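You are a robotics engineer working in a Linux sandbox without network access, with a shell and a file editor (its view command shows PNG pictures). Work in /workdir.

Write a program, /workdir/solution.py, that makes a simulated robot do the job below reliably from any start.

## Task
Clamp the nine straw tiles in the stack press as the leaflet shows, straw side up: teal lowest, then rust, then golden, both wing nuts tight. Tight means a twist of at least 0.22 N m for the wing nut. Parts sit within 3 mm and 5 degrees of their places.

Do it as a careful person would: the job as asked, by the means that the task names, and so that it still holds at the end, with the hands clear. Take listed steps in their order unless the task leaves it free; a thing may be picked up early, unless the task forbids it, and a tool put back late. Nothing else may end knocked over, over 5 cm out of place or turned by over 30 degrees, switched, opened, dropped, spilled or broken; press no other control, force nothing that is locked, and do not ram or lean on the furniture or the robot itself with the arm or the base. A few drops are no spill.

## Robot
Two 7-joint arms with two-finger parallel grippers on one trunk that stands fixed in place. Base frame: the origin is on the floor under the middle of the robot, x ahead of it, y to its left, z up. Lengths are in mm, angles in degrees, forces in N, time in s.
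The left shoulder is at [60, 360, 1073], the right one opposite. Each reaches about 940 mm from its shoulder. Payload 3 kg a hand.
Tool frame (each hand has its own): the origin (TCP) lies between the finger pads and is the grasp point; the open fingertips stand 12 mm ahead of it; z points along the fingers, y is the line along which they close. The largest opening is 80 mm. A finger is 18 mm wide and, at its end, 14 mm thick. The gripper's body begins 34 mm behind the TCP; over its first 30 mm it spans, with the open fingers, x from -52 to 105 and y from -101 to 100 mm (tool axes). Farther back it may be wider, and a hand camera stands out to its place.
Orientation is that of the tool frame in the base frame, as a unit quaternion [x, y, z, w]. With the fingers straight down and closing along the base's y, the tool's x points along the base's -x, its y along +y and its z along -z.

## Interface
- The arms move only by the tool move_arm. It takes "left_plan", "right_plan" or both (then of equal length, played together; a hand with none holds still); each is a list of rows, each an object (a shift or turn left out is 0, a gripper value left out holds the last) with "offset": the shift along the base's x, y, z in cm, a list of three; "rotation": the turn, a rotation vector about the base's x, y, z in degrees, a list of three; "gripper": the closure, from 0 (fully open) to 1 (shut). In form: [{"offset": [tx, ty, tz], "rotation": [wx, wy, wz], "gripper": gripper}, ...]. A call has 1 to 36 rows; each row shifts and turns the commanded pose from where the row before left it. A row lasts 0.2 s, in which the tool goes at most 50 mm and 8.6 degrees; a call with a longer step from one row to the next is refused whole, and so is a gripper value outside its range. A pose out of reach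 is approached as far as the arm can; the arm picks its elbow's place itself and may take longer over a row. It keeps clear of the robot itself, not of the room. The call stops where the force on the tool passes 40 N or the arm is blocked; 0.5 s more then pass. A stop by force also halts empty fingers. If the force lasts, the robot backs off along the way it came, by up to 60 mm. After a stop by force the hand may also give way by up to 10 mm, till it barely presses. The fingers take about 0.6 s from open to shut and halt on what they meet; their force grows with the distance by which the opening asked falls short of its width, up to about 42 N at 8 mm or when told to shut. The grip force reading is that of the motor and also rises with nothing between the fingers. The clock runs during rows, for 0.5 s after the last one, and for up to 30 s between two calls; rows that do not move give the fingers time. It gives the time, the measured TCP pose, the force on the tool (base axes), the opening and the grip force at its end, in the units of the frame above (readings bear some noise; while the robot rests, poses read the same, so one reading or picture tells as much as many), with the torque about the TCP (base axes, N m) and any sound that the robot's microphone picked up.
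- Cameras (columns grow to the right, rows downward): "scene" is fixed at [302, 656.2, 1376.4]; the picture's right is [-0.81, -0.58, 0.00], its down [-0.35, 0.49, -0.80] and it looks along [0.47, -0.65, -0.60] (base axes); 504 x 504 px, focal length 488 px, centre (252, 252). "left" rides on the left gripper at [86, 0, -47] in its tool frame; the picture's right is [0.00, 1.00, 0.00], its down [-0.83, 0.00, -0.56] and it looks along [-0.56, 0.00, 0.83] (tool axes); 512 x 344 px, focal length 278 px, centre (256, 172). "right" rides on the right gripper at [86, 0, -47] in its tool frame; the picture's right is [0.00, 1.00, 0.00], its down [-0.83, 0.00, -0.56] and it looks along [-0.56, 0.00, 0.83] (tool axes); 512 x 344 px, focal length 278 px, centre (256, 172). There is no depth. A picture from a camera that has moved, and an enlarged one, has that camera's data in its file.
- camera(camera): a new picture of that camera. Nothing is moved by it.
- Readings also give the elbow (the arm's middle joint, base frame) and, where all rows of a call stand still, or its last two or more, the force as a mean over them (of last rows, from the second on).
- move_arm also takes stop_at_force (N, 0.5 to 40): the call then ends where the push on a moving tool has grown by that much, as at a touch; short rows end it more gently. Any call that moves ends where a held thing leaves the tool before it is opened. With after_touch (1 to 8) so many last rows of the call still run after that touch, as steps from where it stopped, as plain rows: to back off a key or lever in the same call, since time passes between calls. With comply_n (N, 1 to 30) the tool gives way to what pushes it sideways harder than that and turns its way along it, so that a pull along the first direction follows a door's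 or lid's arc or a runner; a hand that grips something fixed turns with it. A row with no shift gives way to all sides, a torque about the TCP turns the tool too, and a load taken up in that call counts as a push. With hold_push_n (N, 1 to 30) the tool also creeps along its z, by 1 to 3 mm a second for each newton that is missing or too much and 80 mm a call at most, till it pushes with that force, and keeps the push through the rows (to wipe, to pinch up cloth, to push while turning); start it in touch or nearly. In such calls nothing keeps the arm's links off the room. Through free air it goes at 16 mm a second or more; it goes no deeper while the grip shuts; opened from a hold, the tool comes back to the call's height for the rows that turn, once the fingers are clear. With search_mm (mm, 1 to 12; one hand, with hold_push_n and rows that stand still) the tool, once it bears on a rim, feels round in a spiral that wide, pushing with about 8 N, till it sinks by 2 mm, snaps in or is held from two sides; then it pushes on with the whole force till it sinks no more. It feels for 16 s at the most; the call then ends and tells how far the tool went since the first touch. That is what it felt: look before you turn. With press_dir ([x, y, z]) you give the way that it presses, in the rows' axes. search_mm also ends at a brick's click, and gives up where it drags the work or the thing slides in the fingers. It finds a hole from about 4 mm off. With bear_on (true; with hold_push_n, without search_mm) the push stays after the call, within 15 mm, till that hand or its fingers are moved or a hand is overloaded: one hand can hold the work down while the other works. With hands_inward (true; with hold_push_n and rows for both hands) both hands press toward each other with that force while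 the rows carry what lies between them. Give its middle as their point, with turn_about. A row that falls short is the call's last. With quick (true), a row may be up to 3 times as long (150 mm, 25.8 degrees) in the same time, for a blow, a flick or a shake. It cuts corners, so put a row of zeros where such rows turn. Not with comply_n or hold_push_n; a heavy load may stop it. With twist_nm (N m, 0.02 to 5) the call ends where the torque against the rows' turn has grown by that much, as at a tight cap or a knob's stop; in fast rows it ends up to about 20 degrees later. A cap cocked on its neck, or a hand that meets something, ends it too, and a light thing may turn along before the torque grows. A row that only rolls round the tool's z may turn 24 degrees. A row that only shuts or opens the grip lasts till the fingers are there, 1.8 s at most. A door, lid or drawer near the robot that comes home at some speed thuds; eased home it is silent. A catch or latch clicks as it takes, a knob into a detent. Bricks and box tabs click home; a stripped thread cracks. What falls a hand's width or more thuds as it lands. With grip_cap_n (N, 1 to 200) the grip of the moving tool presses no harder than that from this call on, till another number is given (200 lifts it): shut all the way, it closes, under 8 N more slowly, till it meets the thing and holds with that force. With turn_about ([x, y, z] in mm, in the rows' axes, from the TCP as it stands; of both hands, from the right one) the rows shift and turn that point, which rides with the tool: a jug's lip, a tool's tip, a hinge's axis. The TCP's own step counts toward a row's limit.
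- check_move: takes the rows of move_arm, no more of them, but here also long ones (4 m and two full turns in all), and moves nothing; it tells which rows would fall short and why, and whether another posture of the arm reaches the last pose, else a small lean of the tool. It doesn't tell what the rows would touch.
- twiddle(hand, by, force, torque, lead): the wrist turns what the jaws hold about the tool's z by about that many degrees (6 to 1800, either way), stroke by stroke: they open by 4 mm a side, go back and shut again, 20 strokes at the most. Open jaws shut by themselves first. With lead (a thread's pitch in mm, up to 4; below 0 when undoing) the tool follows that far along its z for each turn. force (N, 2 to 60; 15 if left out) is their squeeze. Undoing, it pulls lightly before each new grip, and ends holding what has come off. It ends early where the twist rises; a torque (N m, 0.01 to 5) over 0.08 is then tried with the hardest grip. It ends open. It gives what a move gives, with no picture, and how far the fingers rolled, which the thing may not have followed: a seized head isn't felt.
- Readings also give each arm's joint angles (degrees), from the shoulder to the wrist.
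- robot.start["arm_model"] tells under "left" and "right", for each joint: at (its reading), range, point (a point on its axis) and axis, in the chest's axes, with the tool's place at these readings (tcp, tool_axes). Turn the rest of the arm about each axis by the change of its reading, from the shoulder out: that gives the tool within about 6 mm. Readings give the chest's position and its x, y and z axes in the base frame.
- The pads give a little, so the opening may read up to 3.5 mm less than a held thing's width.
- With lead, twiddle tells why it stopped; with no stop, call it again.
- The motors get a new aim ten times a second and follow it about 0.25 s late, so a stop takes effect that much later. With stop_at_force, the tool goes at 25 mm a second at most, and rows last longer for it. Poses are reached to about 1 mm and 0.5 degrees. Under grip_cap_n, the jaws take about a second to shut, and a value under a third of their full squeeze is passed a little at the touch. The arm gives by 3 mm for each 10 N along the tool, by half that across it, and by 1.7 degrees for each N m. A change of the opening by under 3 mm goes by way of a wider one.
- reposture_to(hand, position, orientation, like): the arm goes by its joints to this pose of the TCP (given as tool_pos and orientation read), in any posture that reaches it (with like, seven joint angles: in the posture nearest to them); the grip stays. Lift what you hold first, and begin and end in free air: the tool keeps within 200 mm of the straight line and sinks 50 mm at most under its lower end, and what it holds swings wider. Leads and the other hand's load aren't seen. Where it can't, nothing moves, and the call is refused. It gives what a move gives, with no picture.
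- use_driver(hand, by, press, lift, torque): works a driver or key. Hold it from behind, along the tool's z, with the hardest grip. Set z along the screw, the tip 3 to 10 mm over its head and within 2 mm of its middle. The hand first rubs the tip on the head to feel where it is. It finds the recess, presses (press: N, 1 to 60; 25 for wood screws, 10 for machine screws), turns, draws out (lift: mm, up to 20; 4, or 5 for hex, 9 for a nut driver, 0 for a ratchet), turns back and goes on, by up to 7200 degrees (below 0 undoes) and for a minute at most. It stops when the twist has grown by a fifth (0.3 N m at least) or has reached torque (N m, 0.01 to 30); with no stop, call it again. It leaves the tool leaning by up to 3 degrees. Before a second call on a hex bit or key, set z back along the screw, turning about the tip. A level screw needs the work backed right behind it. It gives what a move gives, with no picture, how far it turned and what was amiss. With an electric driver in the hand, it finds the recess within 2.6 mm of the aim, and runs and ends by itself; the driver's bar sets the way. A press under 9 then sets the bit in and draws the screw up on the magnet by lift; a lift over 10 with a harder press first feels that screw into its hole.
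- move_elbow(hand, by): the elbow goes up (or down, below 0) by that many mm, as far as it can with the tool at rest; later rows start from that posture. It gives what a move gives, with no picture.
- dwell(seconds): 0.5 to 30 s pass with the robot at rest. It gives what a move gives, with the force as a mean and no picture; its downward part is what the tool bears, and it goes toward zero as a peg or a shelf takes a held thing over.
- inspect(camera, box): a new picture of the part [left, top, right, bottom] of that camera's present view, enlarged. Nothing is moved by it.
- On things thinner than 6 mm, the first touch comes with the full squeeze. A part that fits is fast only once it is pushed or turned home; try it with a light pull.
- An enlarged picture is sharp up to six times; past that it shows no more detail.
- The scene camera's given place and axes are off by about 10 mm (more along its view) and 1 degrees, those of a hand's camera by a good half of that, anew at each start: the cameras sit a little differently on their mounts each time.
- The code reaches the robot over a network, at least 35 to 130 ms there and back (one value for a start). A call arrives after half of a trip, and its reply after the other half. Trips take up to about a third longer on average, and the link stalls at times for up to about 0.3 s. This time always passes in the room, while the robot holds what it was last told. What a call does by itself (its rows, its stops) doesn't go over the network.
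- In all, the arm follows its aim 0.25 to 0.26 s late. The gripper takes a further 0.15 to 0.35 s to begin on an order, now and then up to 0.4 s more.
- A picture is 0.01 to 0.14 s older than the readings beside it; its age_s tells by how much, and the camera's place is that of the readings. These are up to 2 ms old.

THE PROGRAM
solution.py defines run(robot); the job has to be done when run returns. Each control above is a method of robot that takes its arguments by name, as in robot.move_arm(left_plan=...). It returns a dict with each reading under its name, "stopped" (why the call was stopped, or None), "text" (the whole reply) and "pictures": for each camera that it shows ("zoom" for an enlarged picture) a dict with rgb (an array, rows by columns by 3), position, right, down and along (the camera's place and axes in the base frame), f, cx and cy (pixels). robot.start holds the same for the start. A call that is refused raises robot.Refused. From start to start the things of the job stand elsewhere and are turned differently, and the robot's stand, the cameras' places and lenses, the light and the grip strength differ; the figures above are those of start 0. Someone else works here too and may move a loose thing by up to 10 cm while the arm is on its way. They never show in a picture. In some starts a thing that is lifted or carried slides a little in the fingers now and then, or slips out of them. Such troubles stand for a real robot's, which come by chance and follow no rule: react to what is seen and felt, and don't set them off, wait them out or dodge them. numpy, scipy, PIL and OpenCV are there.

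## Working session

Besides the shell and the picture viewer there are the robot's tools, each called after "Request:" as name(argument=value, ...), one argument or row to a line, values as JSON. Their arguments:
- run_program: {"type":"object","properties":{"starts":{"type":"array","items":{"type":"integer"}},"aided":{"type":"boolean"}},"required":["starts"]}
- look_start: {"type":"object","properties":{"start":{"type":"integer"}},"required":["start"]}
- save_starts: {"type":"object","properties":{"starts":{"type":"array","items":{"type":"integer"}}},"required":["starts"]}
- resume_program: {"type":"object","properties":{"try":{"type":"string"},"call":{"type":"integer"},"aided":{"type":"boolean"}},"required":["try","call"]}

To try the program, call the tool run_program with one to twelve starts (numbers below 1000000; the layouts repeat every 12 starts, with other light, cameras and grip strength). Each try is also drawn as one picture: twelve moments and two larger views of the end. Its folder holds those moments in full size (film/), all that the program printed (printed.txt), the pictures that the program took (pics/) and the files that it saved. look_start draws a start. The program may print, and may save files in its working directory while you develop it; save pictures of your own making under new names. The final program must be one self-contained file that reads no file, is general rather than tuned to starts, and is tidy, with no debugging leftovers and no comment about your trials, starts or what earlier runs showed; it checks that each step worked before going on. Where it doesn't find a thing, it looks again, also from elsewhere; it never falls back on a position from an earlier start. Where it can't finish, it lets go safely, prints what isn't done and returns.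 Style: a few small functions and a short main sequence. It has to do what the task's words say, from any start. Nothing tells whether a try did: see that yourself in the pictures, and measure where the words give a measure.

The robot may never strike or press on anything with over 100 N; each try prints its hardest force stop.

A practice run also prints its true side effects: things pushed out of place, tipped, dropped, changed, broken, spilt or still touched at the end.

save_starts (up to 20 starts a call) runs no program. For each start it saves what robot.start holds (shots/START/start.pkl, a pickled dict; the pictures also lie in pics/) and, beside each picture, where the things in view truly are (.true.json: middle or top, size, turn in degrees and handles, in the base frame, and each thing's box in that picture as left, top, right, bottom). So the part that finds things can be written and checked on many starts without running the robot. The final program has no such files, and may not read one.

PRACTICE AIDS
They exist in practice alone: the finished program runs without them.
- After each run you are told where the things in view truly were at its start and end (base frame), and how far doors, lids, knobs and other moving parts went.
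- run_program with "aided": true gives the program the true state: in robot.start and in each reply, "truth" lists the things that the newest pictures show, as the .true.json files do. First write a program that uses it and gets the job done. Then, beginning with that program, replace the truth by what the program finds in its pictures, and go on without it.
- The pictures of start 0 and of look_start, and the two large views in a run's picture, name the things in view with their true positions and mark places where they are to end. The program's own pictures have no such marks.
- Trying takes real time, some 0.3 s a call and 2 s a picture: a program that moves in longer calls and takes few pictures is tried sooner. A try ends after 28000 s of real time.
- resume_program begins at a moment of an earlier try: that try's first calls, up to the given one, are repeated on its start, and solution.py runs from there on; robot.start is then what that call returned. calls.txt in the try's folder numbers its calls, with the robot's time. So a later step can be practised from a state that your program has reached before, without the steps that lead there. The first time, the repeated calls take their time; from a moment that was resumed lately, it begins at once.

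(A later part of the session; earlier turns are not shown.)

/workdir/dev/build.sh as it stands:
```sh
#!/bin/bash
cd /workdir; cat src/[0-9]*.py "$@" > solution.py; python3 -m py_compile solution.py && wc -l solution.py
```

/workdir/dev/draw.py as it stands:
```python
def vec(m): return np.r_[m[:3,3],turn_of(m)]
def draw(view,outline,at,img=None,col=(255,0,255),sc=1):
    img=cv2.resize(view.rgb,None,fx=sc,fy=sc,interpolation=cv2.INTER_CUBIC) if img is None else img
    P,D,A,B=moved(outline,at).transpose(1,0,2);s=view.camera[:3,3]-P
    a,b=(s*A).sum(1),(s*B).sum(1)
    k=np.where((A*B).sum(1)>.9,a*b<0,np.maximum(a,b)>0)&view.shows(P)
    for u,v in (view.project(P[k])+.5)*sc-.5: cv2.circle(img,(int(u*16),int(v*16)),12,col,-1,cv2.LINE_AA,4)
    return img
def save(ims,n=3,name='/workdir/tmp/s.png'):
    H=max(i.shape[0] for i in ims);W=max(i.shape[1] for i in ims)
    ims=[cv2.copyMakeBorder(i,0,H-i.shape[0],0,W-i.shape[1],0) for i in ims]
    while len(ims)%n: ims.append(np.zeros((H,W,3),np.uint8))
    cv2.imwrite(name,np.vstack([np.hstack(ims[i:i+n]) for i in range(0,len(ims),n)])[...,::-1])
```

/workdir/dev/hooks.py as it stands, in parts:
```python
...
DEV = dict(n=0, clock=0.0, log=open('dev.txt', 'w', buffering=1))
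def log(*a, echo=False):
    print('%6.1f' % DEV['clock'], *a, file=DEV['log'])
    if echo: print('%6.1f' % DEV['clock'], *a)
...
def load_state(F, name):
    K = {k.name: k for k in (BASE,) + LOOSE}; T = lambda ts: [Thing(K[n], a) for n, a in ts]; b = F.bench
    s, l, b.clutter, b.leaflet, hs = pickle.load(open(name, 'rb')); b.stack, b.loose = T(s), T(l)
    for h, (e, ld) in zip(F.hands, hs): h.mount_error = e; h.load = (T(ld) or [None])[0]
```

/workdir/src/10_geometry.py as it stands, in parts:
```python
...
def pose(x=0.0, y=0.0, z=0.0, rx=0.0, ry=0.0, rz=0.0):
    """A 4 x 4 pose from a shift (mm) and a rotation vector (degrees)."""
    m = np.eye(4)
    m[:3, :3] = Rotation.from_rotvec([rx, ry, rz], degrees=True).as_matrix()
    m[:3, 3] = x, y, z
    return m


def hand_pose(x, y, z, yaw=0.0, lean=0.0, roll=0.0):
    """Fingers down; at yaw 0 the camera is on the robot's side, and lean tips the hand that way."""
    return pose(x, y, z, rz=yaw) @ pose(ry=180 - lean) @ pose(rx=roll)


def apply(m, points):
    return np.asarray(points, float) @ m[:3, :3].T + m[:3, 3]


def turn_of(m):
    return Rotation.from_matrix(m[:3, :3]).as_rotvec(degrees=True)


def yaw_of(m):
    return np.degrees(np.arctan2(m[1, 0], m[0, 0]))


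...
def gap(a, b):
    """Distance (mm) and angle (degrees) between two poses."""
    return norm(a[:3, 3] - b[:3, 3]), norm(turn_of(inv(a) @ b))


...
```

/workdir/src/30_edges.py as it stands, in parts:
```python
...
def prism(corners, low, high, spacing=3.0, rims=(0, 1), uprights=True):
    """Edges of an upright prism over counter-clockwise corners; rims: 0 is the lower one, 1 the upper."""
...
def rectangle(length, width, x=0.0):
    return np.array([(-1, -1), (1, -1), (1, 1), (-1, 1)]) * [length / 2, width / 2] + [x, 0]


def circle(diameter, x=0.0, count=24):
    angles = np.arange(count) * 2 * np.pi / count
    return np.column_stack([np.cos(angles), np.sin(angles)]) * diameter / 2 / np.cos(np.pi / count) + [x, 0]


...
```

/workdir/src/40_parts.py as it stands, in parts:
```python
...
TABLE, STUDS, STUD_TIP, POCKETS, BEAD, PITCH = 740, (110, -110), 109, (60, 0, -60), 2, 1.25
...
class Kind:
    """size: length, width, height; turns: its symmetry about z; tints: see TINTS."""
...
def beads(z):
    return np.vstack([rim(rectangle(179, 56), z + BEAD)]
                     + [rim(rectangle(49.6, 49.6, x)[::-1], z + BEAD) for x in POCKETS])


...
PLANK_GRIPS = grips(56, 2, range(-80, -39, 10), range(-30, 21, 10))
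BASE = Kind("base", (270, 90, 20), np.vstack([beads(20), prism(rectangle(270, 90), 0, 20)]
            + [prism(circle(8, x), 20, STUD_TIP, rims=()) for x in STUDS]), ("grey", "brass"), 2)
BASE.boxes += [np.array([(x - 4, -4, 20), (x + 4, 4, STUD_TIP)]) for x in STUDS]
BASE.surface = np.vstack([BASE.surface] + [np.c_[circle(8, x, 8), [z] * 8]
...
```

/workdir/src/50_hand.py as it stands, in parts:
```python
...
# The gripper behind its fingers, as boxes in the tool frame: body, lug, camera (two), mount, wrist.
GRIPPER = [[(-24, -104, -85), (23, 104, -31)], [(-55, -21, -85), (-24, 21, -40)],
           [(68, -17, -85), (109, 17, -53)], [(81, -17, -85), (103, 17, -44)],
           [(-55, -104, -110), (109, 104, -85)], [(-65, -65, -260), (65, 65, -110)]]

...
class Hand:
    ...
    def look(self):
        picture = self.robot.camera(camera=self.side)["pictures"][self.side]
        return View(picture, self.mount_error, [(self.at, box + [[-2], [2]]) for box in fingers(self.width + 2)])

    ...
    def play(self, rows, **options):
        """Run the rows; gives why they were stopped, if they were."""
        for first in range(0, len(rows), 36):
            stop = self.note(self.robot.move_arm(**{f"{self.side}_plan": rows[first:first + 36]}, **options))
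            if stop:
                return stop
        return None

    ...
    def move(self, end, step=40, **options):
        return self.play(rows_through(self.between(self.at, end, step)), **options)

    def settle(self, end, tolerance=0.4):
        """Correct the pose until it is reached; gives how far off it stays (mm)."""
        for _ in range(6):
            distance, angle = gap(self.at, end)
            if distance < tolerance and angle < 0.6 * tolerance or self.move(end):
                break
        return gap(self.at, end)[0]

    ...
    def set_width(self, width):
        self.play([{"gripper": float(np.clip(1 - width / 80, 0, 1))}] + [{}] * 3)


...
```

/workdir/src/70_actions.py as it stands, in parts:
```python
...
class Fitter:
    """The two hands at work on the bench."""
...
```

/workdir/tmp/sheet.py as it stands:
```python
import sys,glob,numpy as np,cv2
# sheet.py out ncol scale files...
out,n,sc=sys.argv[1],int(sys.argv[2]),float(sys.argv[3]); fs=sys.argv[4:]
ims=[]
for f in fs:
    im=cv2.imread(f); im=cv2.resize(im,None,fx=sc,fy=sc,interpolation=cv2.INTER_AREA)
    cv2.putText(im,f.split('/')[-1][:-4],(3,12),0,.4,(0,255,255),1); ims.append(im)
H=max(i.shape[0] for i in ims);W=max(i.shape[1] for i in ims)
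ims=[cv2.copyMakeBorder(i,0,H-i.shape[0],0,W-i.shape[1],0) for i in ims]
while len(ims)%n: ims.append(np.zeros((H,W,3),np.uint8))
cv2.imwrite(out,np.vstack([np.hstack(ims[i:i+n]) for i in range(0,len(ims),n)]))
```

```bash
cd /workdir; cut -c1-200 runs/007_start0/dev.txt | tail -32; ls runs/007_start0/ runs/007_start0/pics | tr '\n' ' '; python3 tmp/sheet.py tmp/s.png 2 0.9 runs/007_start0/fit00{3,5,6,7,8,9}.jpg
```

```text
 100.8 probe 50 33.806010698605064 None
 102.2 r run.move 4  [774.2 -67.1 821.1  87.4  -0.   -0. ] w 58.0 F [-0.2  0.   0.3] M [0.0, -0.01, 0.02] 
 106.3 r set_width. 4  [774.2 -67.1 820.9  87.4  -0.   -0. ] w 58.0 F [-0.1  0.1  0.1] M [0.01, 0.05, 0.01] 
 110.1 r take.go 16  [ 755.2 -309.6  799.7   86.5   -0.2    0.3] w 58.0 F [ 0.1  0.1 -0.2] M [0.02, 0.0, 0.02] 
 110.1   fit 3 take.refit change [0.44, 0.42, 0.05, -0.0, 0.01, 0.02] share 0.92 at [ 756.1 -308.9  739.7   -0.     0.    86.3]
 111.5 r take.settle 3  [ 756.2 -309.3  769.7   86.     0.2   -0. ] w 58.0 F [-0.2  0.  -0.1] M [0.01, -0.03, -0.01] 
 113.0 r take.move 5 {'stop_at_force': 5} [ 756.2 -308.6  754.3   86.5   -0.1   -0.4] w 58.0 F [ 0.4 -0.1  0.1] M [0.01, 0.0, 0.0] 
 114.2 r take.settle 3  [ 755.8 -308.7  755.4   86.    -0.2    0.3] w 58.0 F [-0.2  0.1  0. ] M [-0.01, 0.01, 0.01] 
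 115.4 r take.settle 3  [ 755.9 -308.8  755.4   86.5    0.2   -0. ] w 58.0 F [-0.2 -0.2  0.2] M [0.0, 0.02, 0.01] 
 117.2 r set_width. 4  [ 755.9 -308.8  755.3   86.5    0.2   -0. ] w 46.9 F [-0.  -0.   0.1] M [-0.01, -0.01, 0.02] 
 119.0 r take.move 6  [ 756.7 -308.3  801.3   86.5    0.2   -0. ] w 46.9 F [ 0.1 -0.1  0.2] M [-0.02, 0.0, 0.02] 
 119.0   fit 4 check_load. change [0.4, 0.11, 0.15, 0.07, -1.3, -0.14] share 0.99 at [ 756.6 -307.9  785.9    1.2   -1.1   86.4]
 123.6 r run.go 19  [773.3 -68.1 821.8  87.6  -1.3   0.2] w 46.9 F [ 0.2  0.4 -0.4] M [0.01, -0.01, 0.01] 
 123.6   fit 5 check_load. change [0.23, -0.14, -0.03, 0.19, 1.75, -0.07] share 0.83 at [773.4 -67.9 806.4  -1.3   1.4  87.4]
 123.6   fit 6 run.refit change [1.16, -0.09, -1.25, -0.02, -0.02, 0.13] share 0.82 at [776.5  -5.5 740.9  -0.   -0.   87.7]
 125.2 r run.settle 4  [773.7 -65.4 782.6  88.1   0.3  -0. ] w 46.9 F [ 0.1  0.3 -0.3] M [0.0, -0.02, -0.03] 
 126.4 r run.settle 3  [774.1 -66.3 780.6  87.6   0.7   0.4] w 46.9 F [ 0.3 -0.1 -0.2] M [0.02, -0.02, -0.01] 
 127.6 r run.settle 3  [774.  -66.2 781.8  88.1   0.2   0.4] w 46.9 F [-0.1  0.1 -0.2] M [0.0, -0.02, 0.01] 
 128.8 r run.settle 3  [773.9 -66.1 780.7  88.1   0.2   0.4] w 46.9 F [ 0.  -0.3 -0.3] M [0.03, 0.01, -0.06] 
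 129.9 r run.settle 3  [773.4 -66.9 781.6  87.6   0.7   0.1] w 46.9 F [ 0.1 -0.  -0.6] M [-0.02, -0.02, 0.02] 
 131.1 r run.settle 3  [774.6 -65.6 781.3  88.1   0.2   0.4] w 46.9 F [-0.2 -0.1 -0.2] M [-0.01, -0.02, -0.01] 
 131.1 settle 0.8820100136359909
 131.1   fit 7 check_load. change [-0.48, 0.19, -0.22, 0.04, 0.95, 0.03] share 0.84 at [774.6 -65.4 765.6  -1.    0.8  87.9]
 131.1   fit 8 run.refit change [2.8, 0.04, -2.1, 0.03, -0.01, -0.02] share 0.86 at [776.5  -3.9 740.1   0.    0.   87.5]
 131.1 held in base [-61.6  -0.8  25.6  -0.1   1.2   0.4]
 133.1 r run.move 10 {'stop_at_force': 3} [774.1 -65.5 777.6  88.1   0.2   0.4] w 46.9 F [-0.4  0.4 -0.7] M [0.02, 0.02, 0.01] stopped in row 5 (right hand): the force on the tool changed by as much a
 133.1 lowered [-0.7 -0.2 -1.2  0.1  0.2 -0.2] [-0.4  0.4 -0.7] stopped in row 5 (right hand): the force on the tool changed by as much as was asked; the commanded pose now lies on the row's line, as 
 134.8 r set_width. 4  [774.2 -65.4 777.8  88.1   0.7   0.1] w 58.2 F [-0.2  0.1  0.2] M [0.04, -0.01, -0.03] 
 136.6 r run.move 6  [775.7 -65.1 823.6  88.1   0.7   0.1] w 58.2 F [0.1 0.  0.1] M [-0.01, 0.03, -0.01] 
 136.6   fit 9 run.refit change [-0.37, -0.13, 1.39, -0.14, -0.18, -0.04] share 0.98 at [774.2 -65.8 762.3   0.   -0.3  87.6]
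 136.6   fit 10 run.refit change [1.45, -0.06, -1.68, -0.01, 0.02, 0.05] share 0.83 at [776.5  -5.2 740.5  -0.    0.   87.6]
 136.6 tile in base [-60.7  -0.2  21.8  -0.2  -0.2   0. ]
runs/007_start0/: calls.txt dev.txt film film.png fit001.jpg fit001.pkl fit002.jpg fit002.pkl fit003.jpg fit003.pkl fit004.jpg fit004.pkl fit005.jpg fit005.pkl fit006.jpg fit006.pkl fit007.jpg fit007.pkl fit008.jpg fit008.pkl fit009.jpg fit009.pkl fit010.jpg fit010.pkl pics printed.txt solution.py state.pkl  runs/007_start0/pics: 000_left.json 000_left.png 000_right.json 000_right.png 000_scene.json 000_scene.png 004_left.json 004_left.png 008_left.json 008_left.png 010_left.json 010_left.png 013_left.json 013_left.png 015_left.json 015_left.png 018_left.json 018_left.png 022_left.json 022_left.png 030_right.json 030_right.png 032_right.json 032_right.png 035_right.json 035_right.png 037_right.json 037_right.png 040_right.json 040_right.png 042_right.json 042_right.png 046_right.json 046_right.png 058_right.json 058_right.png 066_right.json 066_right.png 069_right.json 069_right.png 077_right.json 077_right.png 081_right.json 081_right.png 
```

View /workdir/tmp/s.png

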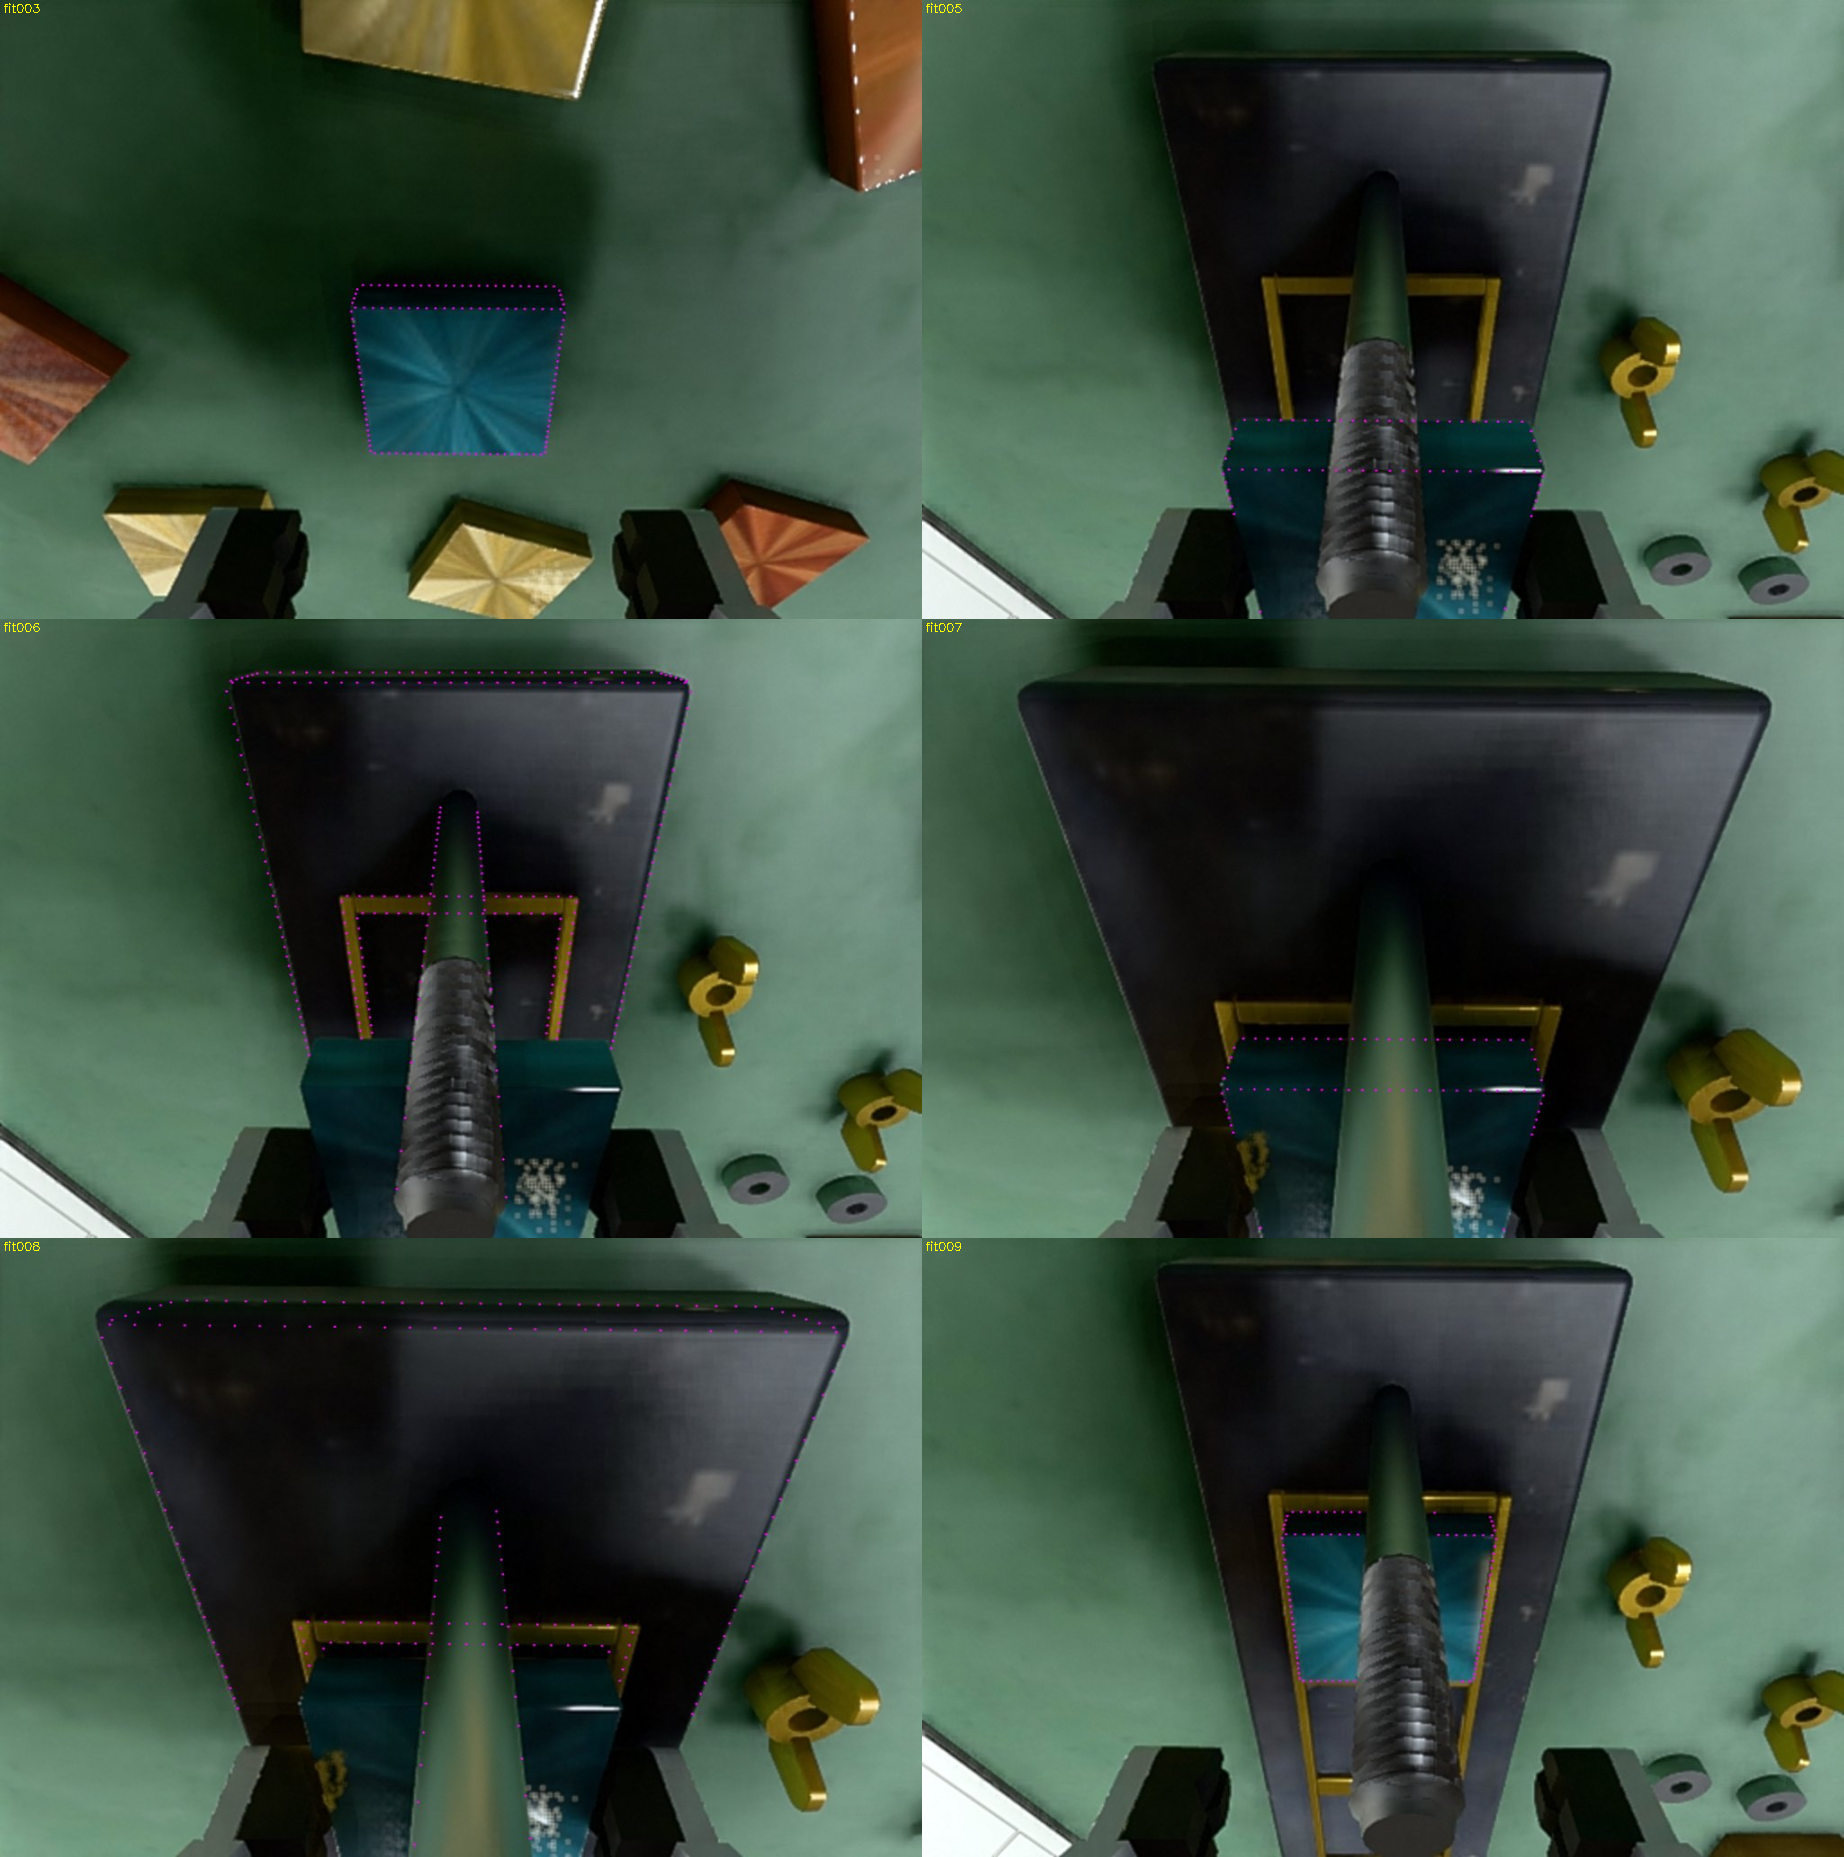

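```bash
cd /workdir; grep -v fit runs/007_start7/dev.txt | cut -c1-150 | tail -16; grep fit runs/007_start7/dev.txt | cut -c1-150; python3 - <<'EOF'
import json
for t in json.load(open('shots/0/pics/000_scene.true.json'))['things']:
    if 'base' in t['name'] or 'caul' in t['name'] or 'washer' in t['name']: print(t)
print(open('shots/0/pics/000_scene.true.json').read()[-900:])
EOF
```

```text
 119.8 r set_width. 4  [ 752.  -294.9  755.1   81.9   -0.1   -0.2] w 47.1 F [0.2 0.1 0.1] M [-0.04, -0.04, 0.01] 
 121.6 r take.move 6  [ 751.4 -295.9  800.3   81.9   -0.1   -0.2] w 47.1 F [0. 0. 0.] M [-0.01, -0.01, 0.04] 
 126.0 r run.go 18  [749.7 -74.9 820.9  85.4  -0.   -0. ] w 47.1 F [-0.  -0.1 -0.5] M [0.03, 0.02, -0.02] 
 127.7 r run.settle 4  [750.5 -73.  778.5  85.4  -0.   -0. ] w 47.1 F [ 0.5 -0.3 -0.3] M [0.02, 0.02, 0.04] 
 128.9 r run.settle 3  [749.5 -74.8 779.5  84.8  -0.1  -0.6] w 47.1 F [ 0.4 -0.2  0.1] M [0.0, -0.01, 0.0] 
 130.2 r run.settle 3  [749.4 -73.8 779.7  84.8   0.2  -0. ] w 47.1 F [-0.5  0.3 -0.1] M [-0.03, -0.01, -0.02] 
 131.4 r run.settle 3  [749.4 -73.8 779.5  85.3   0.2  -0. ] w 47.1 F [ 0.2 -0.1 -0.1] M [0.01, 0.0, 0.0] 
 132.6 r run.settle 3  [749.4 -73.7 779.6  85.3  -0.   -0. ] w 47.1 F [ 0.1 -0.1 -0.3] M [0.0, -0.01, 0.01] 
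 133.8 r run.settle 3  [749.6 -73.9 779.3  84.8  -0.1  -0.6] w 47.1 F [ 0.1 -0.1 -0.1] M [-0.02, 0.06, 0.0] 
 133.8 settle 0.20614321290941529
 133.8 held in base [-61.5   0.   24.4   0.3   1.2  -0.1]
 135.9 r run.move 10 {'stop_at_force': 3} [748.9 -74.1 777.1  84.7   0.6  -0.1] w 47.1 F [ 0.  -0.4  0. ] M [0.02, -0.03, -0.03] stopped in row 5 (rig
 135.9 lowered [ 0.4  0.5 -2.8  0.  -0.5  0.4] [ 0.  -0.4  0. ] stopped in row 5 (right hand): the force on the tool changed by as much as was asked; 
 137.7 r set_width. 4  [748.9 -73.9 777.1  85.2   0.6  -0.1] w 57.8 F [0.1 0.1 0. ] M [0.02, 0.01, -0.03] 
 139.5 r run.move 6  [748.7 -74.1 820.5  85.2   0.6  -0.1] w 57.8 F [0.4 0.1 0.4] M [0.0, -0.01, 0.02] 
 139.5 tile in base [-60.4   0.4  21.4  -0.6  -0.2   0.1]
  19.6   fit 1 calibrate. change [0.15, 1.62, 2.16, 0.1, 0.02, -0.04] share 0.80 at [753.8 -15.5 740.9   0.1   0.1  85.4]
  65.5   fit 2 calibrate. change [-0.08, 0.89, 1.42, 0.05, 0.04, -0.08] share 0.86 at [754.1 -15.3 741.5   0.1   0.1  85.3]
 110.0   fit 3 take.refit change [0.64, -0.46, -0.57, 0.0, 0.01, -0.09] share 0.91 at [ 752.2 -295.1  739.2   -0.     0.    82.2]
 121.6   fit 4 check_load. change [0.71, 0.27, 1.44, -0.16, -0.03, 0.19] share 1.00 at [ 751.1 -295.3  785.8    0.     0.1   82.1]
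 126.0   fit 5 check_load. change [-0.32, 0.09, -0.1, 0.09, 0.08, -0.02] share 0.94 at [749.4 -74.6 806.3  -0.1  -0.   85.5]
 126.0   fit 6 run.refit change [1.63, 0.26, -1.69, 0.08, -0.02, -0.05] share 0.70 at [754.  -13.7 739.8   0.1   0.   85.3]
 133.8   fit 7 check_load. change [-0.34, -0.29, -0.31, -0.11, 1.03, 0.12] share 0.85 at [749.4 -74.  764.4  -0.6   1.2  85.1]
 133.8   fit 8 run.refit change [2.58, -0.14, -1.47, 0.06, 0.0, -0.07] share 0.85 at [754.5 -12.8 740.    0.    0.   85.2]
 139.5   fit 9 run.refit change [-0.23, 0.19, 1.57, -0.59, -0.31, 0.11] share 0.97 at [748.9 -73.7 761.3  -0.2  -0.6  85.4]
 139.5   fit 10 run.refit change [1.88, 0.12, -1.5, 0.07, -0.08, -0.01] share 0.75 at [754.2 -13.4 740.    0.1  -0.   85.3]
{'name': 'iron press base', 'centre': [776.0, -7.0, 795.0], 'size': [270.0, 90.0, 109.0], 'yaw': -92.0, 'tilt': 0, 'foot_top_z': [740.0, 849.0], 'box': [196, 198, 305, 304]}
{'name': 'beaded caul', 'centre': [589.0, 235.0, 747.0], 'size': [254.0, 56.0, 14.0], 'yaw': -92.0, 'tilt': 0, 'foot_top_z': [740.0, 754.0], 'box': [197, 321, 316, 440]}
{'name': 'beaded caul', 'centre': [731.0, 317.0, 747.0], 'size': [254.0, 56.0, 14.0], 'yaw': -97.0, 'tilt': 0, 'foot_top_z': [740.0, 754.0], 'box': [89, 317, 229, 428]}
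{'name': 'thick washer', 'centre': [609.0, 70.0, 744.0], 'size': [24.0, 24.0, 8.0], 'yaw': -81.0, 'tilt': 0, 'foot_top_z': [740.0, 748.0], 'box': [296, 307, 309, 319]}
{'name': 'thick washer', 'centre': [655.0, 54.0, 744.0], 'size': [24.0, 24.0, 8.0], 'yaw': -91.0, 'tilt': 0, 'foot_top_z': [740.0, 748.0], 'box': [280, 293, 293, 305]}
.0, 750.0], "box": [301, 212, 329, 230]}, {"name": "golden straw tile", "centre": [749.0, -404.0, 745.0], "size": [48.0, 48.0, 10.0], "yaw": -103.0, "tilt": 0, "foot_top_z": [740.0, 750.0], "box": [335, 183, 361, 198]}, {"name": "dark pressure bar", "centre": [833.0, 302.0, 749.0], "size": [254.0, 56.0, 18.0], "yaw": -91.0, "tilt": 0, "foot_top_z": [740.0, 758.0], "box": [58, 287, 188, 391]}, {"name": "thick washer", "centre": [609.0, 70.0, 744.0], "size": [24.0, 24.0, 8.0], "yaw": -81.0, "tilt": 0, "foot_top_z": [740.0, 748.0], "box": [296, 307, 309, 319]}, {"name": "thick washer", "centre": [655.0, 54.0, 744.0], "size": [24.0, 24.0, 8.0], "yaw": -91.0, "tilt": 0, "foot_top_z": [740.0, 748.0], "box": [280, 293, 293, 305]}, {"name": "wing nut", "centre": [627.0, 3.0, 751.0], "size": [42.0, 18.0, 22.0], "yaw": -104.0, "tilt": 0, "foot_top_z": [740.0, 762.0], "box": [305, 279, 320, 295]}]}
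```

```bash
cd /workdir; python3 - <<'EOF'
import cv2,numpy as np
ims=[]
for f,box in (('007_start0/pics/081_right.png',(180,120,340,260)),('007_start0/pics/077_right.png',(130,190,350,260))):
    im=cv2.imread('runs/'+f)[box[1]:box[3],box[0]:box[2]]
    im=(255*(im/255.)**.6).astype(np.uint8)
    s=1100/im.shape[1];ims.append(cv2.resize(im,(1100,int(im.shape[0]*s)),interpolation=cv2.INTER_CUBIC))
cv2.imwrite('tmp/s.png',np.vstack(ims))
EOF
```

```text
(no output)
```

View /workdir/tmp/s.png

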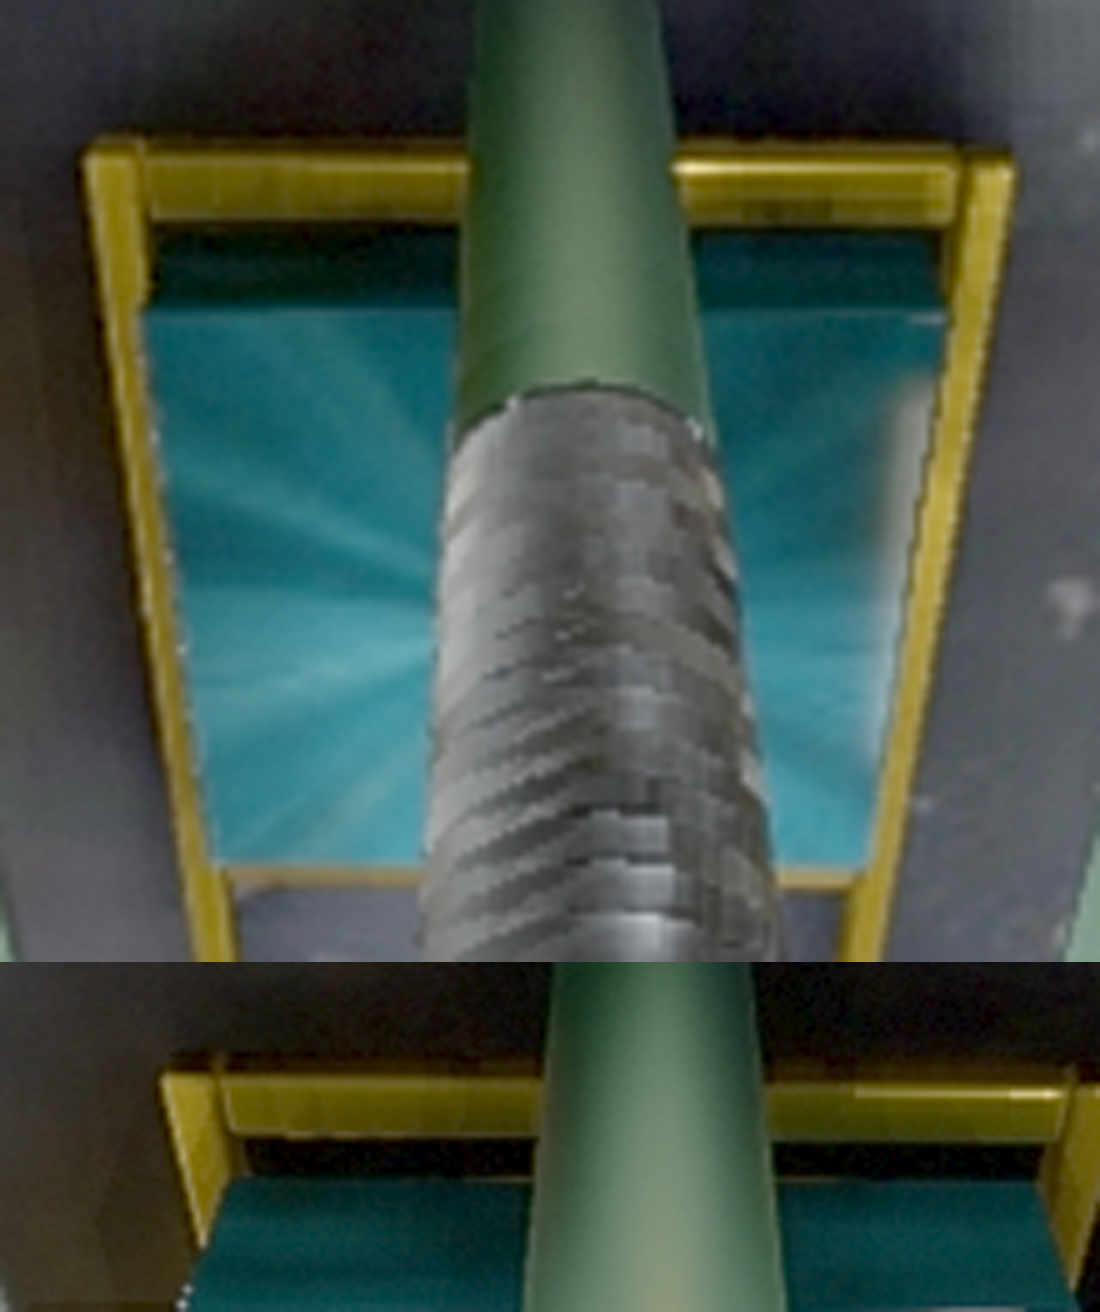

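```bash
cd /workdir; tail -3 runs/007_start0/calls.txt | cut -c1-200
python3 - <<'EOF'
s=open('src/50_hand.py').read()
s=s.replace('''GRIPPER = [[(-24, -104, -85), (23, 104, -31)], [(-55, -21, -85), (-24, 21, -40)],
           [(68, -17, -85), (109, 17, -53)], [(81, -17, -85), (103, 17, -44)],
           [(-55, -104, -110), (109, 104, -85)], [(-65, -65, -260), (65, 65, -110)]]''','''GRIPPER = [[(-24, -104, -71), (23, 104, -31)], [(-55, -21, -71), (-24, 21, -40)],
           [(68, -17, -71), (109, 17, -53)], [(81, -17, -71), (103, 17, -44)],
           [(-55, -104, -110), (109, 104, -71)], [(-65, -65, -260), (65, 65, -110)]]''')
open('src/50_hand.py','w').write(s)
s=open('src/40_parts.py').read()
s=s.replace('''BASE = Kind("base", (270, 90, 20), np.vstack([beads(20), prism(rectangle(270, 90), 0, 20)]
            + [prism(circle(8, x), 20, STUD_TIP, rims=()) for x in STUDS]), ("grey", "brass"), 2)
BASE.boxes += [np.array([(x - 4, -4, 20), (x + 4, 4, STUD_TIP)]) for x in STUDS]''','''BASE = Kind("base", (270, 90, 22), np.vstack([beads(22)]
            + [prism(circle(8, x), 80, STUD_TIP - 2, rims=()) for x in STUDS]), ("grey", "brass"), 2)
BASE.boxes += [np.array([(x - 4, -4, 22), (x + 4, 4, STUD_TIP)]) for x in STUDS]''')
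open('src/40_parts.py','w').write(s)
EOF
cat > dev/e6.py <<'EOF'

def run(robot):
    F = Fitter(robot); b = F.bench; load_state(F, '/workdir/runs/007_start0/state.pkl')
    h = F.right; base = pose(776.4, -6.7, 740.2, rz=87.6)
    J = lambda: np.array(h.reply['right_joint angles'])
    tool = base @ pose(-66, 0, 22) @ hand_pose(0, 0, 18, 0, -5)
    h.settle(pose(z=20) @ tool); h.settle(tool); h.set_width(0)
    out = []
    for d in ((1, 0), (-1, 0), (0, 1), (0, -1)) * 2:
        v = base[:3, :2] @ d
        st = h.move(pose(*(5 * v)) @ h.at, .5, stop_at_force=3)
        out.append((d, apply(inv(base), h.at[:3, 3]).round(2).tolist(), bool(st)))
        h.settle(tool, .5)
    log(out, echo=True)
    h.set_width(58); h.move(pose(z=100) @ h.at)
    p0 = h.at.copy()
    out = []
    for k in range(24):
        h.play([{'rotation': [0, 0, .1 if k < 12 else -.1]}, {}]); out.append(round(yaw_of(h.at) - yaw_of(p0), 2))
    log('yaw steps', out, echo=True)
    rng = np.random.default_rng(0)
    for mode in ('pos', 'wiggle', 'slowwiggle'):
        for k in range(6):
            t = pose(*rng.uniform(-3, 3, 3)) @ p0 @ pose(0, 0, 0, *rng.uniform(-1, 1, 3))
            h.move(pose(z=30) @ t); h.move(t, 15); o = []
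            for it in range(5):
                d, a = gap(h.at, t); o.append('%.1f/%.2f' % (d, a))
                if it == 4: break
                off = ((t - h.at)[:3, 3] / 10).tolist(); rot = turn_of(t @ inv(h.at))
                if mode == 'pos': h.play([{'offset': off}, {}, {}])
                elif mode == 'wiggle': h.play([{'offset': off, 'rotation': (rot + 1).tolist()}, {}, {'rotation': [-1, -1, -1]}, {}, {}])
                else:
                    w = np.array([1., 1., 1.]); u = np.array([.1, .1, .1])
                    h.play([{'offset': off, 'rotation': rot.tolist()}] + [{'rotation': (w * a_).tolist(), 'offset': (u * a_).tolist()} for a_ in (1, -1.75, 1.25, -.75, .25)] + [{}, {}])
            log(mode, o, echo=True)
EOF
dev/build.sh dev/hooks.py dev/e6.py
```

```text
63 134.8 s move_arm
64 136.6 s move_arm
65 136.7 s camera
758 solution.py
```

Request:
resume_program(
  try="007_start0",
  call=64,
)

```text
start 0: the program ran to its end; ended at 401 s after 190 calls; force stops 0; side effects: none; picture: runs/008_start0/film.png
truly, at the start (base frame, mm): iron press base middle [776.0, -7.0, 795.0], turned -92.0 degrees; teal straw tile middle [756.0, -310.0, 745.0], turned -94.0 degrees; teal straw tile middle [618.0, -102.0, 745.0], turned -59.0 degrees; teal straw tile middle [880.0, -401.0, 745.0], turned -113.0 degrees; beaded caul middle [589.0, 235.0, 747.0], turned -92.0 degrees; rust straw tile middle [663.0, -387.0, 745.0], turned -67.0 degrees; rust straw tile middle [662.0, -229.0, 745.0], turned -114.0 degrees; rust straw tile middle [875.0, -321.0, 745.0], turned -51.0 degrees; beaded caul middle [731.0, 317.0, 747.0], turned -97.0 degrees; golden straw tile middle [846.0, -239.0, 745.0], turned -94.0 degrees;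 golden straw tile middle [748.0, -222.0, 745.0], turned -117.0 degrees; golden straw tile middle [749.0, -404.0, 745.0], turned -103.0 degrees; dark pressure bar middle [833.0, 302.0, 749.0], turned -91.0 degrees; thick washer middle [609.0, 70.0, 744.0], turned -81.0 degrees; thick washer middle [655.0, 54.0, 744.0], turned -91.0 degrees; wing nut middle [627.0, 3.0, 751.0], turned -104.0 degrees
truly, at the end (base frame, mm): iron press base middle [776.0, -7.0, 795.0], turned -92.0 degrees; teal straw tile middle [774.0, -68.0, 767.0], turned -92.0 degrees; teal straw tile middle [618.0, -102.0, 745.0], turned -59.0 degrees; beaded caul middle [589.0, 235.0, 747.0], turned -92.0 degrees; rust straw tile middle [662.0, -229.0, 745.0], turned -114.0 degrees; rust straw tile middle [875.0, -321.0, 745.0], turned -51.0 degrees; beaded caul middle [731.0, 317.0, 747.0], turned -97.0 degrees; golden straw tile middle [846.0, -239.0, 745.0], turned -94.0 degrees; golden straw tile middle [748.0, -222.0, 745.0], turned -117.0 degrees; dark pressure bar middle [833.0, 302.0, 749.0], turned -91.0 degrees; thick washer middle [609.0, 70.0, 744.0], turned -81.0 degrees; thick washer middle [655.0, 54.0, 744.0], turned -91.0 degrees; wing nut middle [627.0, 3.0, 751.0], turned -104.0 degrees; wing nut middle [697.0, -54.0, 751.0], turned -87.0 degrees; stack press leaflet middle [1061.0, 5.0, 873.0], turned -73.0 degrees; crank wheel middle [670.0, 560.0, 760.0], turned -90.0 degrees
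 206.0 [((1, 0), [-65.44, -0.34, 39.9], True), ((-1, 0), [-66.93, -0.8, 39.4], True), ((0, 1), [-66.18, 0.43, 39.3], True), ((0, -1), [-66.22, -0.87, 39.5], True), ((1, 0), [-65.48, 0.56, 40.0], True), ((-1, 0), [-66.68, 0.61, 39.4], True), ((0, 1), [-66.78, 0.6, 40.1], True), ((0, -1), [-65.72, -0.95, 39.5], True)]
 233.0 yaw steps [np.float64(0.0), np.float64(0.0), np.float64(0.0), np.float64(0.0), np.float64(0.49), np.float64(0.49), np.float64(0.49), np.float64(0.49), np.float64(0.49), np.float64(0.97), np.float64(0.97), np.float64(0.97), np.float64(0.97), np.float64(0.97), np.float64(0.97), np.float64(0.49), np.float64(0.49), np.float64(0.49), np.float64(0.49), np.float64(0.49), np.float64(0.0), np.float64(0.0), np.float64(0.0), np.float64(0.0)]
 240.3 pos ['2.4/0.16', '0.5/0.16', '1.1/0.16', '0.6/0.16', '1.0/0.16']
 247.8 pos ['1.1/0.06', '0.8/0.06', '0.7/0.06', '0.7/0.06', '1.0/0.06']
 255.1 pos ['1.2/0.34', '1.0/0.34', '0.4/0.34', '0.3/0.34', '0.3/0.34']
 262.6 pos ['1.7/0.25', '0.6/0.25', '0.7/0.25', '0.5/0.25', '1.4/0.25']
 269.8 pos ['1.9/0.19', '0.8/0.19', '1.0/0.19', '0.8/0.19', '0.6/0.19']
 277.1 pos ['0.6/0.12', '0.1/0.12', '0.1/0.12', '0.1/0.12', '0.1/0.12']
 286.2 wiggle ['1.1/0.39', '0.9/0.25', '1.0/0.36', '0.9/0.29', '1.3/0.25']
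 295.6 wiggle ['2.0/0.27', '1.4/0.38', '1.5/0.26', '0.4/0.18', '0.4/0.18']
 304.7 wiggle ['0.7/0.33', '1.1/0.62', '0.9/0.36', '0.7/0.18', '1.2/0.57']
 313.6 wiggle ['1.5/0.21', '1.3/0.30', '0.6/0.53', '1.2/0.49', '0.8/0.44']
 322.6 wiggle ['1.8/0.44', '0.6/0.25', '0.3/0.33', '0.6/0.30', '0.5/0.53']
 331.4 wiggle ['0.5/0.29', '0.8/0.34', '0.6/0.35', '0.7/0.16', '0.6/0.16']
 342.7 slowwiggle ['1.0/0.19', '1.0/0.32', '1.4/0.25', '0.8/0.04', '1.0/0.10']
 354.4 slowwiggle ['1.1/0.33', '1.2/0.27', '1.1/0.19', '0.6/0.39', '0.4/0.36']
 365.9 slowwiggle ['1.1/0.30', '1.6/0.47', '1.2/0.23', '1.1/0.30', '0.5/0.23']
 377.6 slowwiggle ['0.3/0.33', '0.8/0.18', '1.2/0.21', '1.7/0.24', '0.5/0.13']
 388.9 slowwiggle ['0.3/0.24', '0.6/0.31', '1.7/0.48', '0.9/0.25', '0.9/0.22']
 400.5 slowwiggle ['2.4/0.19', '1.7/0.46', '0.7/0.38', '0.5/0.31', '0.7/0.17']
```

```bash
cd /workdir
cat > dev/e6.py <<'EOF'

def run(robot):
    F = Fitter(robot); b = F.bench; load_state(F, '/workdir/runs/007_start0/state.pkl')
    h = F.right; base = pose(776.4, -6.7, 740.2, rz=87.6)
    tool = base @ pose(-66, 0, 22) @ hand_pose(0, 0, 16, 0, -10)
    def circ(radii, n=8):
        pts = [(0, 0)] + [(r * np.cos(a), r * np.sin(a)) for r in radii for a in np.arange(n) * 2 * np.pi / n] + [(0, 0)]
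        return [{'offset': [dx / 10, dy / 10, 0]} for dx, dy in np.diff(pts, axis=0).tolist()] + [{}] * 2
    def fine(t):
        for _ in range(4):
            if norm((t - h.at)[:2, 3]) < .5: break
            h.play([{'offset': ((t - h.at)[:3, 3] / 10).tolist()}, {}, {}])
    h.move(pose(z=20) @ tool); h.move(tool); fine(tool); h.set_width(0)
    for mode in ('plain', 'circle', 'search'):
        for d in ((1.4, 0), (0, -1.4), (-1.3, 1.3), (1.8, 1.)):
            h.move(pose(z=4) @ h.at); t = base @ pose(*d, 4) @ inv(base) @ tool; fine(t); c0 = DEV['clock']
            p = lambda: apply(inv(base), h.at[:3, 3] - tool[:3, 3] + base[:3, 3]).round(1).tolist()
            s = p()
            if mode == 'plain': st = h.play([{}] * 5, hold_push_n=4, press_dir=[0, 0, -1])
            if mode == 'circle': st = h.play([{}] * 3 + circ((1.2, 2.0)), hold_push_n=4, press_dir=[0, 0, -1])
            if mode == 'search': st = h.play([{}] * 3, hold_push_n=6, press_dir=[0, 0, -1], search_mm=3)
            log(mode, s, '->', p(), h.force, h.moment.round(2).tolist(), 'dt %.1f' % (DEV['clock'] - c0), st, h.reply['text'][:260] if mode == 'search' and d[0] == 0 else '', echo=True)
    h.set_width(58); h.move(pose(z=45) @ h.at); h.look()
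EOF
dev/build.sh dev/hooks.py dev/e6.py
```

```text
746 solution.py
```

Request:
resume_program(
  try="007_start0",
  call=64,
)

```text
start 0: the program ran to its end; ended at 268 s after 66 calls; force stops 0; side effects: none; picture: runs/009_start0/film.png
truly, at the start (base frame, mm): iron press base middle [776.0, -7.0, 795.0], turned -92.0 degrees; teal straw tile middle [756.0, -310.0, 745.0], turned -94.0 degrees; teal straw tile middle [618.0, -102.0, 745.0], turned -59.0 degrees; teal straw tile middle [880.0, -401.0, 745.0], turned -113.0 degrees; beaded caul middle [589.0, 235.0, 747.0], turned -92.0 degrees; rust straw tile middle [663.0, -387.0, 745.0], turned -67.0 degrees; rust straw tile middle [662.0, -229.0, 745.0], turned -114.0 degrees; rust straw tile middle [875.0, -321.0, 745.0], turned -51.0 degrees; beaded caul middle [731.0, 317.0, 747.0], turned -97.0 degrees; golden straw tile middle [846.0, -239.0, 745.0], turned -94.0 degrees; golden straw tile middle [748.0, -222.0, 745.0], turned -117.0 degrees; golden straw tile middle [749.0, -404.0, 745.0], turned -103.0 degrees; dark pressure bar middle [833.0, 302.0, 749.0], turned -91.0 degrees; thick washer middle [609.0, 70.0, 744.0], turned -81.0 degrees; thick washer middle [655.0, 54.0, 744.0], turned -91.0 degrees; wing nut middle [627.0, 3.0, 751.0], turned -104.0 degrees
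truly, at the end (base frame, mm): iron press base middle [776.0, -7.0, 795.0], turned -92.0 degrees; teal straw tile middle [774.0, -67.0, 767.0], turned -92.0 degrees; teal straw tile middle [618.0, -102.0, 745.0], turned -59.0 degrees; beaded caul middle [589.0, 235.0, 747.0], turned -92.0 degrees; beaded caul middle [731.0, 317.0, 747.0], turned -97.0 degrees; dark pressure bar middle [833.0, 302.0, 749.0], turned -91.0 degrees; thick washer middle [609.0, 70.0, 744.0], turned -81.0 degrees; thick washer middle [655.0, 54.0, 744.0], turned -91.0 degrees; wing nut middle [627.0, 3.0, 751.0], turned -104.0 degrees; wing nut middle [697.0, -54.0, 751.0], turned -87.0 degrees; stack press leaflet middle [1061.0, 5.0, 873.0], turned -73.0 degrees; crank wheel middle [670.0, 560.0, 760.0], turned -90.0 degrees; thumb screw middle [770.0, 550.0, 766.0], turned 180.0 degrees; screw block middle [770.0, 550.0, 752.0], turned -90.0 degrees; locking peg middle [758.0, 655.0, 749.0], turned -90.0 degrees
 150.6 plain [1.1, 0.4, 4.6] -> [0.7, 0.2, 1.8] [-0.6 -1.5  2.8] [0.09, 0.09, 0.07] dt 1.6 None 
 156.9 plain [0.1, -1.8, 4.8] -> [0.3, -1.9, 2.4] [-2.3 -0.9  2.9] [0.01, -0.07, 0.0] dt 1.6 None 
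 162.1 plain [-1.4, 1.1, 4.2] -> [-1.1, 0.5, 0.5] [0.1 0.3 1.8] [0.01, 0.05, 0.0] dt 1.6 None 
 168.4 plain [1.9, 0.5, 3.9] -> [2.3, 0.0, 2.7] [-0.5 -0.4  2.8] [0.09, 0.09, -0.05] dt 1.6 None 
 179.3 circle [1.7, -0.4, 4.5] -> [0.5, -0.7, 0.5] [-0.6 -2.8  4. ] [-0.01, 0.0, 0.05] dt 5.0 None 
 187.8 circle [0.3, -1.3, 4.7] -> [-0.4, -1.0, 0.4] [-5.3 -2.7  4. ] [0.0, 0.0, 0.02] dt 5.0 None 
 198.6 circle [-1.8, 1.1, 3.5] -> [-1.1, 0.5, 0.4] [1.1 1.5 3.7] [-0.02, 0.02, -0.02] dt 4.9 None 
 209.5 circle [2.0, 0.8, 3.8] -> [0.5, -0.1, 0.4] [ 0.4 -3.5  4.3] [0.0, 0.0, -0.04] dt 5.0 None 
 220.7 search [1.6, 0.2, 4.7] -> [0.2, 0.4, 0.5] [ 0.9 -0.9  5.3] [-0.01, 0.02, -0.04] dt 7.6 stopped in row 3 (right hand): it sank and bears again, or is held from two sides; the commanded pose is now the measured one 
 240.3 search [-0.1, -1.1, 4.2] -> [0.2, 0.8, 0.4] [0.4 0.2 5.2] [0.06, 0.01, -0.05] dt 14.9 stopped in row 3 (right hand): it sank and bears again, or is held from two sides; the commanded pose is now the measured one clock: 240.3
left_tool_pos: [500.6, 400.3, 1030.4]
left_orientation: [-0.001, 1.0, -0.002, 0.0]
left_ft_force: [0.1, 0.6, -0.2]
left_mean force: [-0.01, 0.03, 0.0]
left_moment: [0.0, 0.01, 0.04]
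left_width: 80.0
left_finger_force: 0.0
left_joint angles: [-3.8,
 255.3 search [-1.5, 1.1, 4.4] -> [-0.7, 1.2, 0.5] [0.8 0.8 5. ] [0.0, 0.01, 0.03] dt 12.7 stopped in row 3 (right hand): it sank and bears again, or is held from two sides; the commanded pose is now the measured one 
 265.0 search [1.7, 1.4, 3.9] -> [0.0, -0.2, 0.4] [-0.2  0.1  5.5] [0.03, 0.01, -0.04] dt 7.3 stopped in row 3 (right hand): it sank and bears again, or is held from two sides; the commanded pose is now the measured one
```

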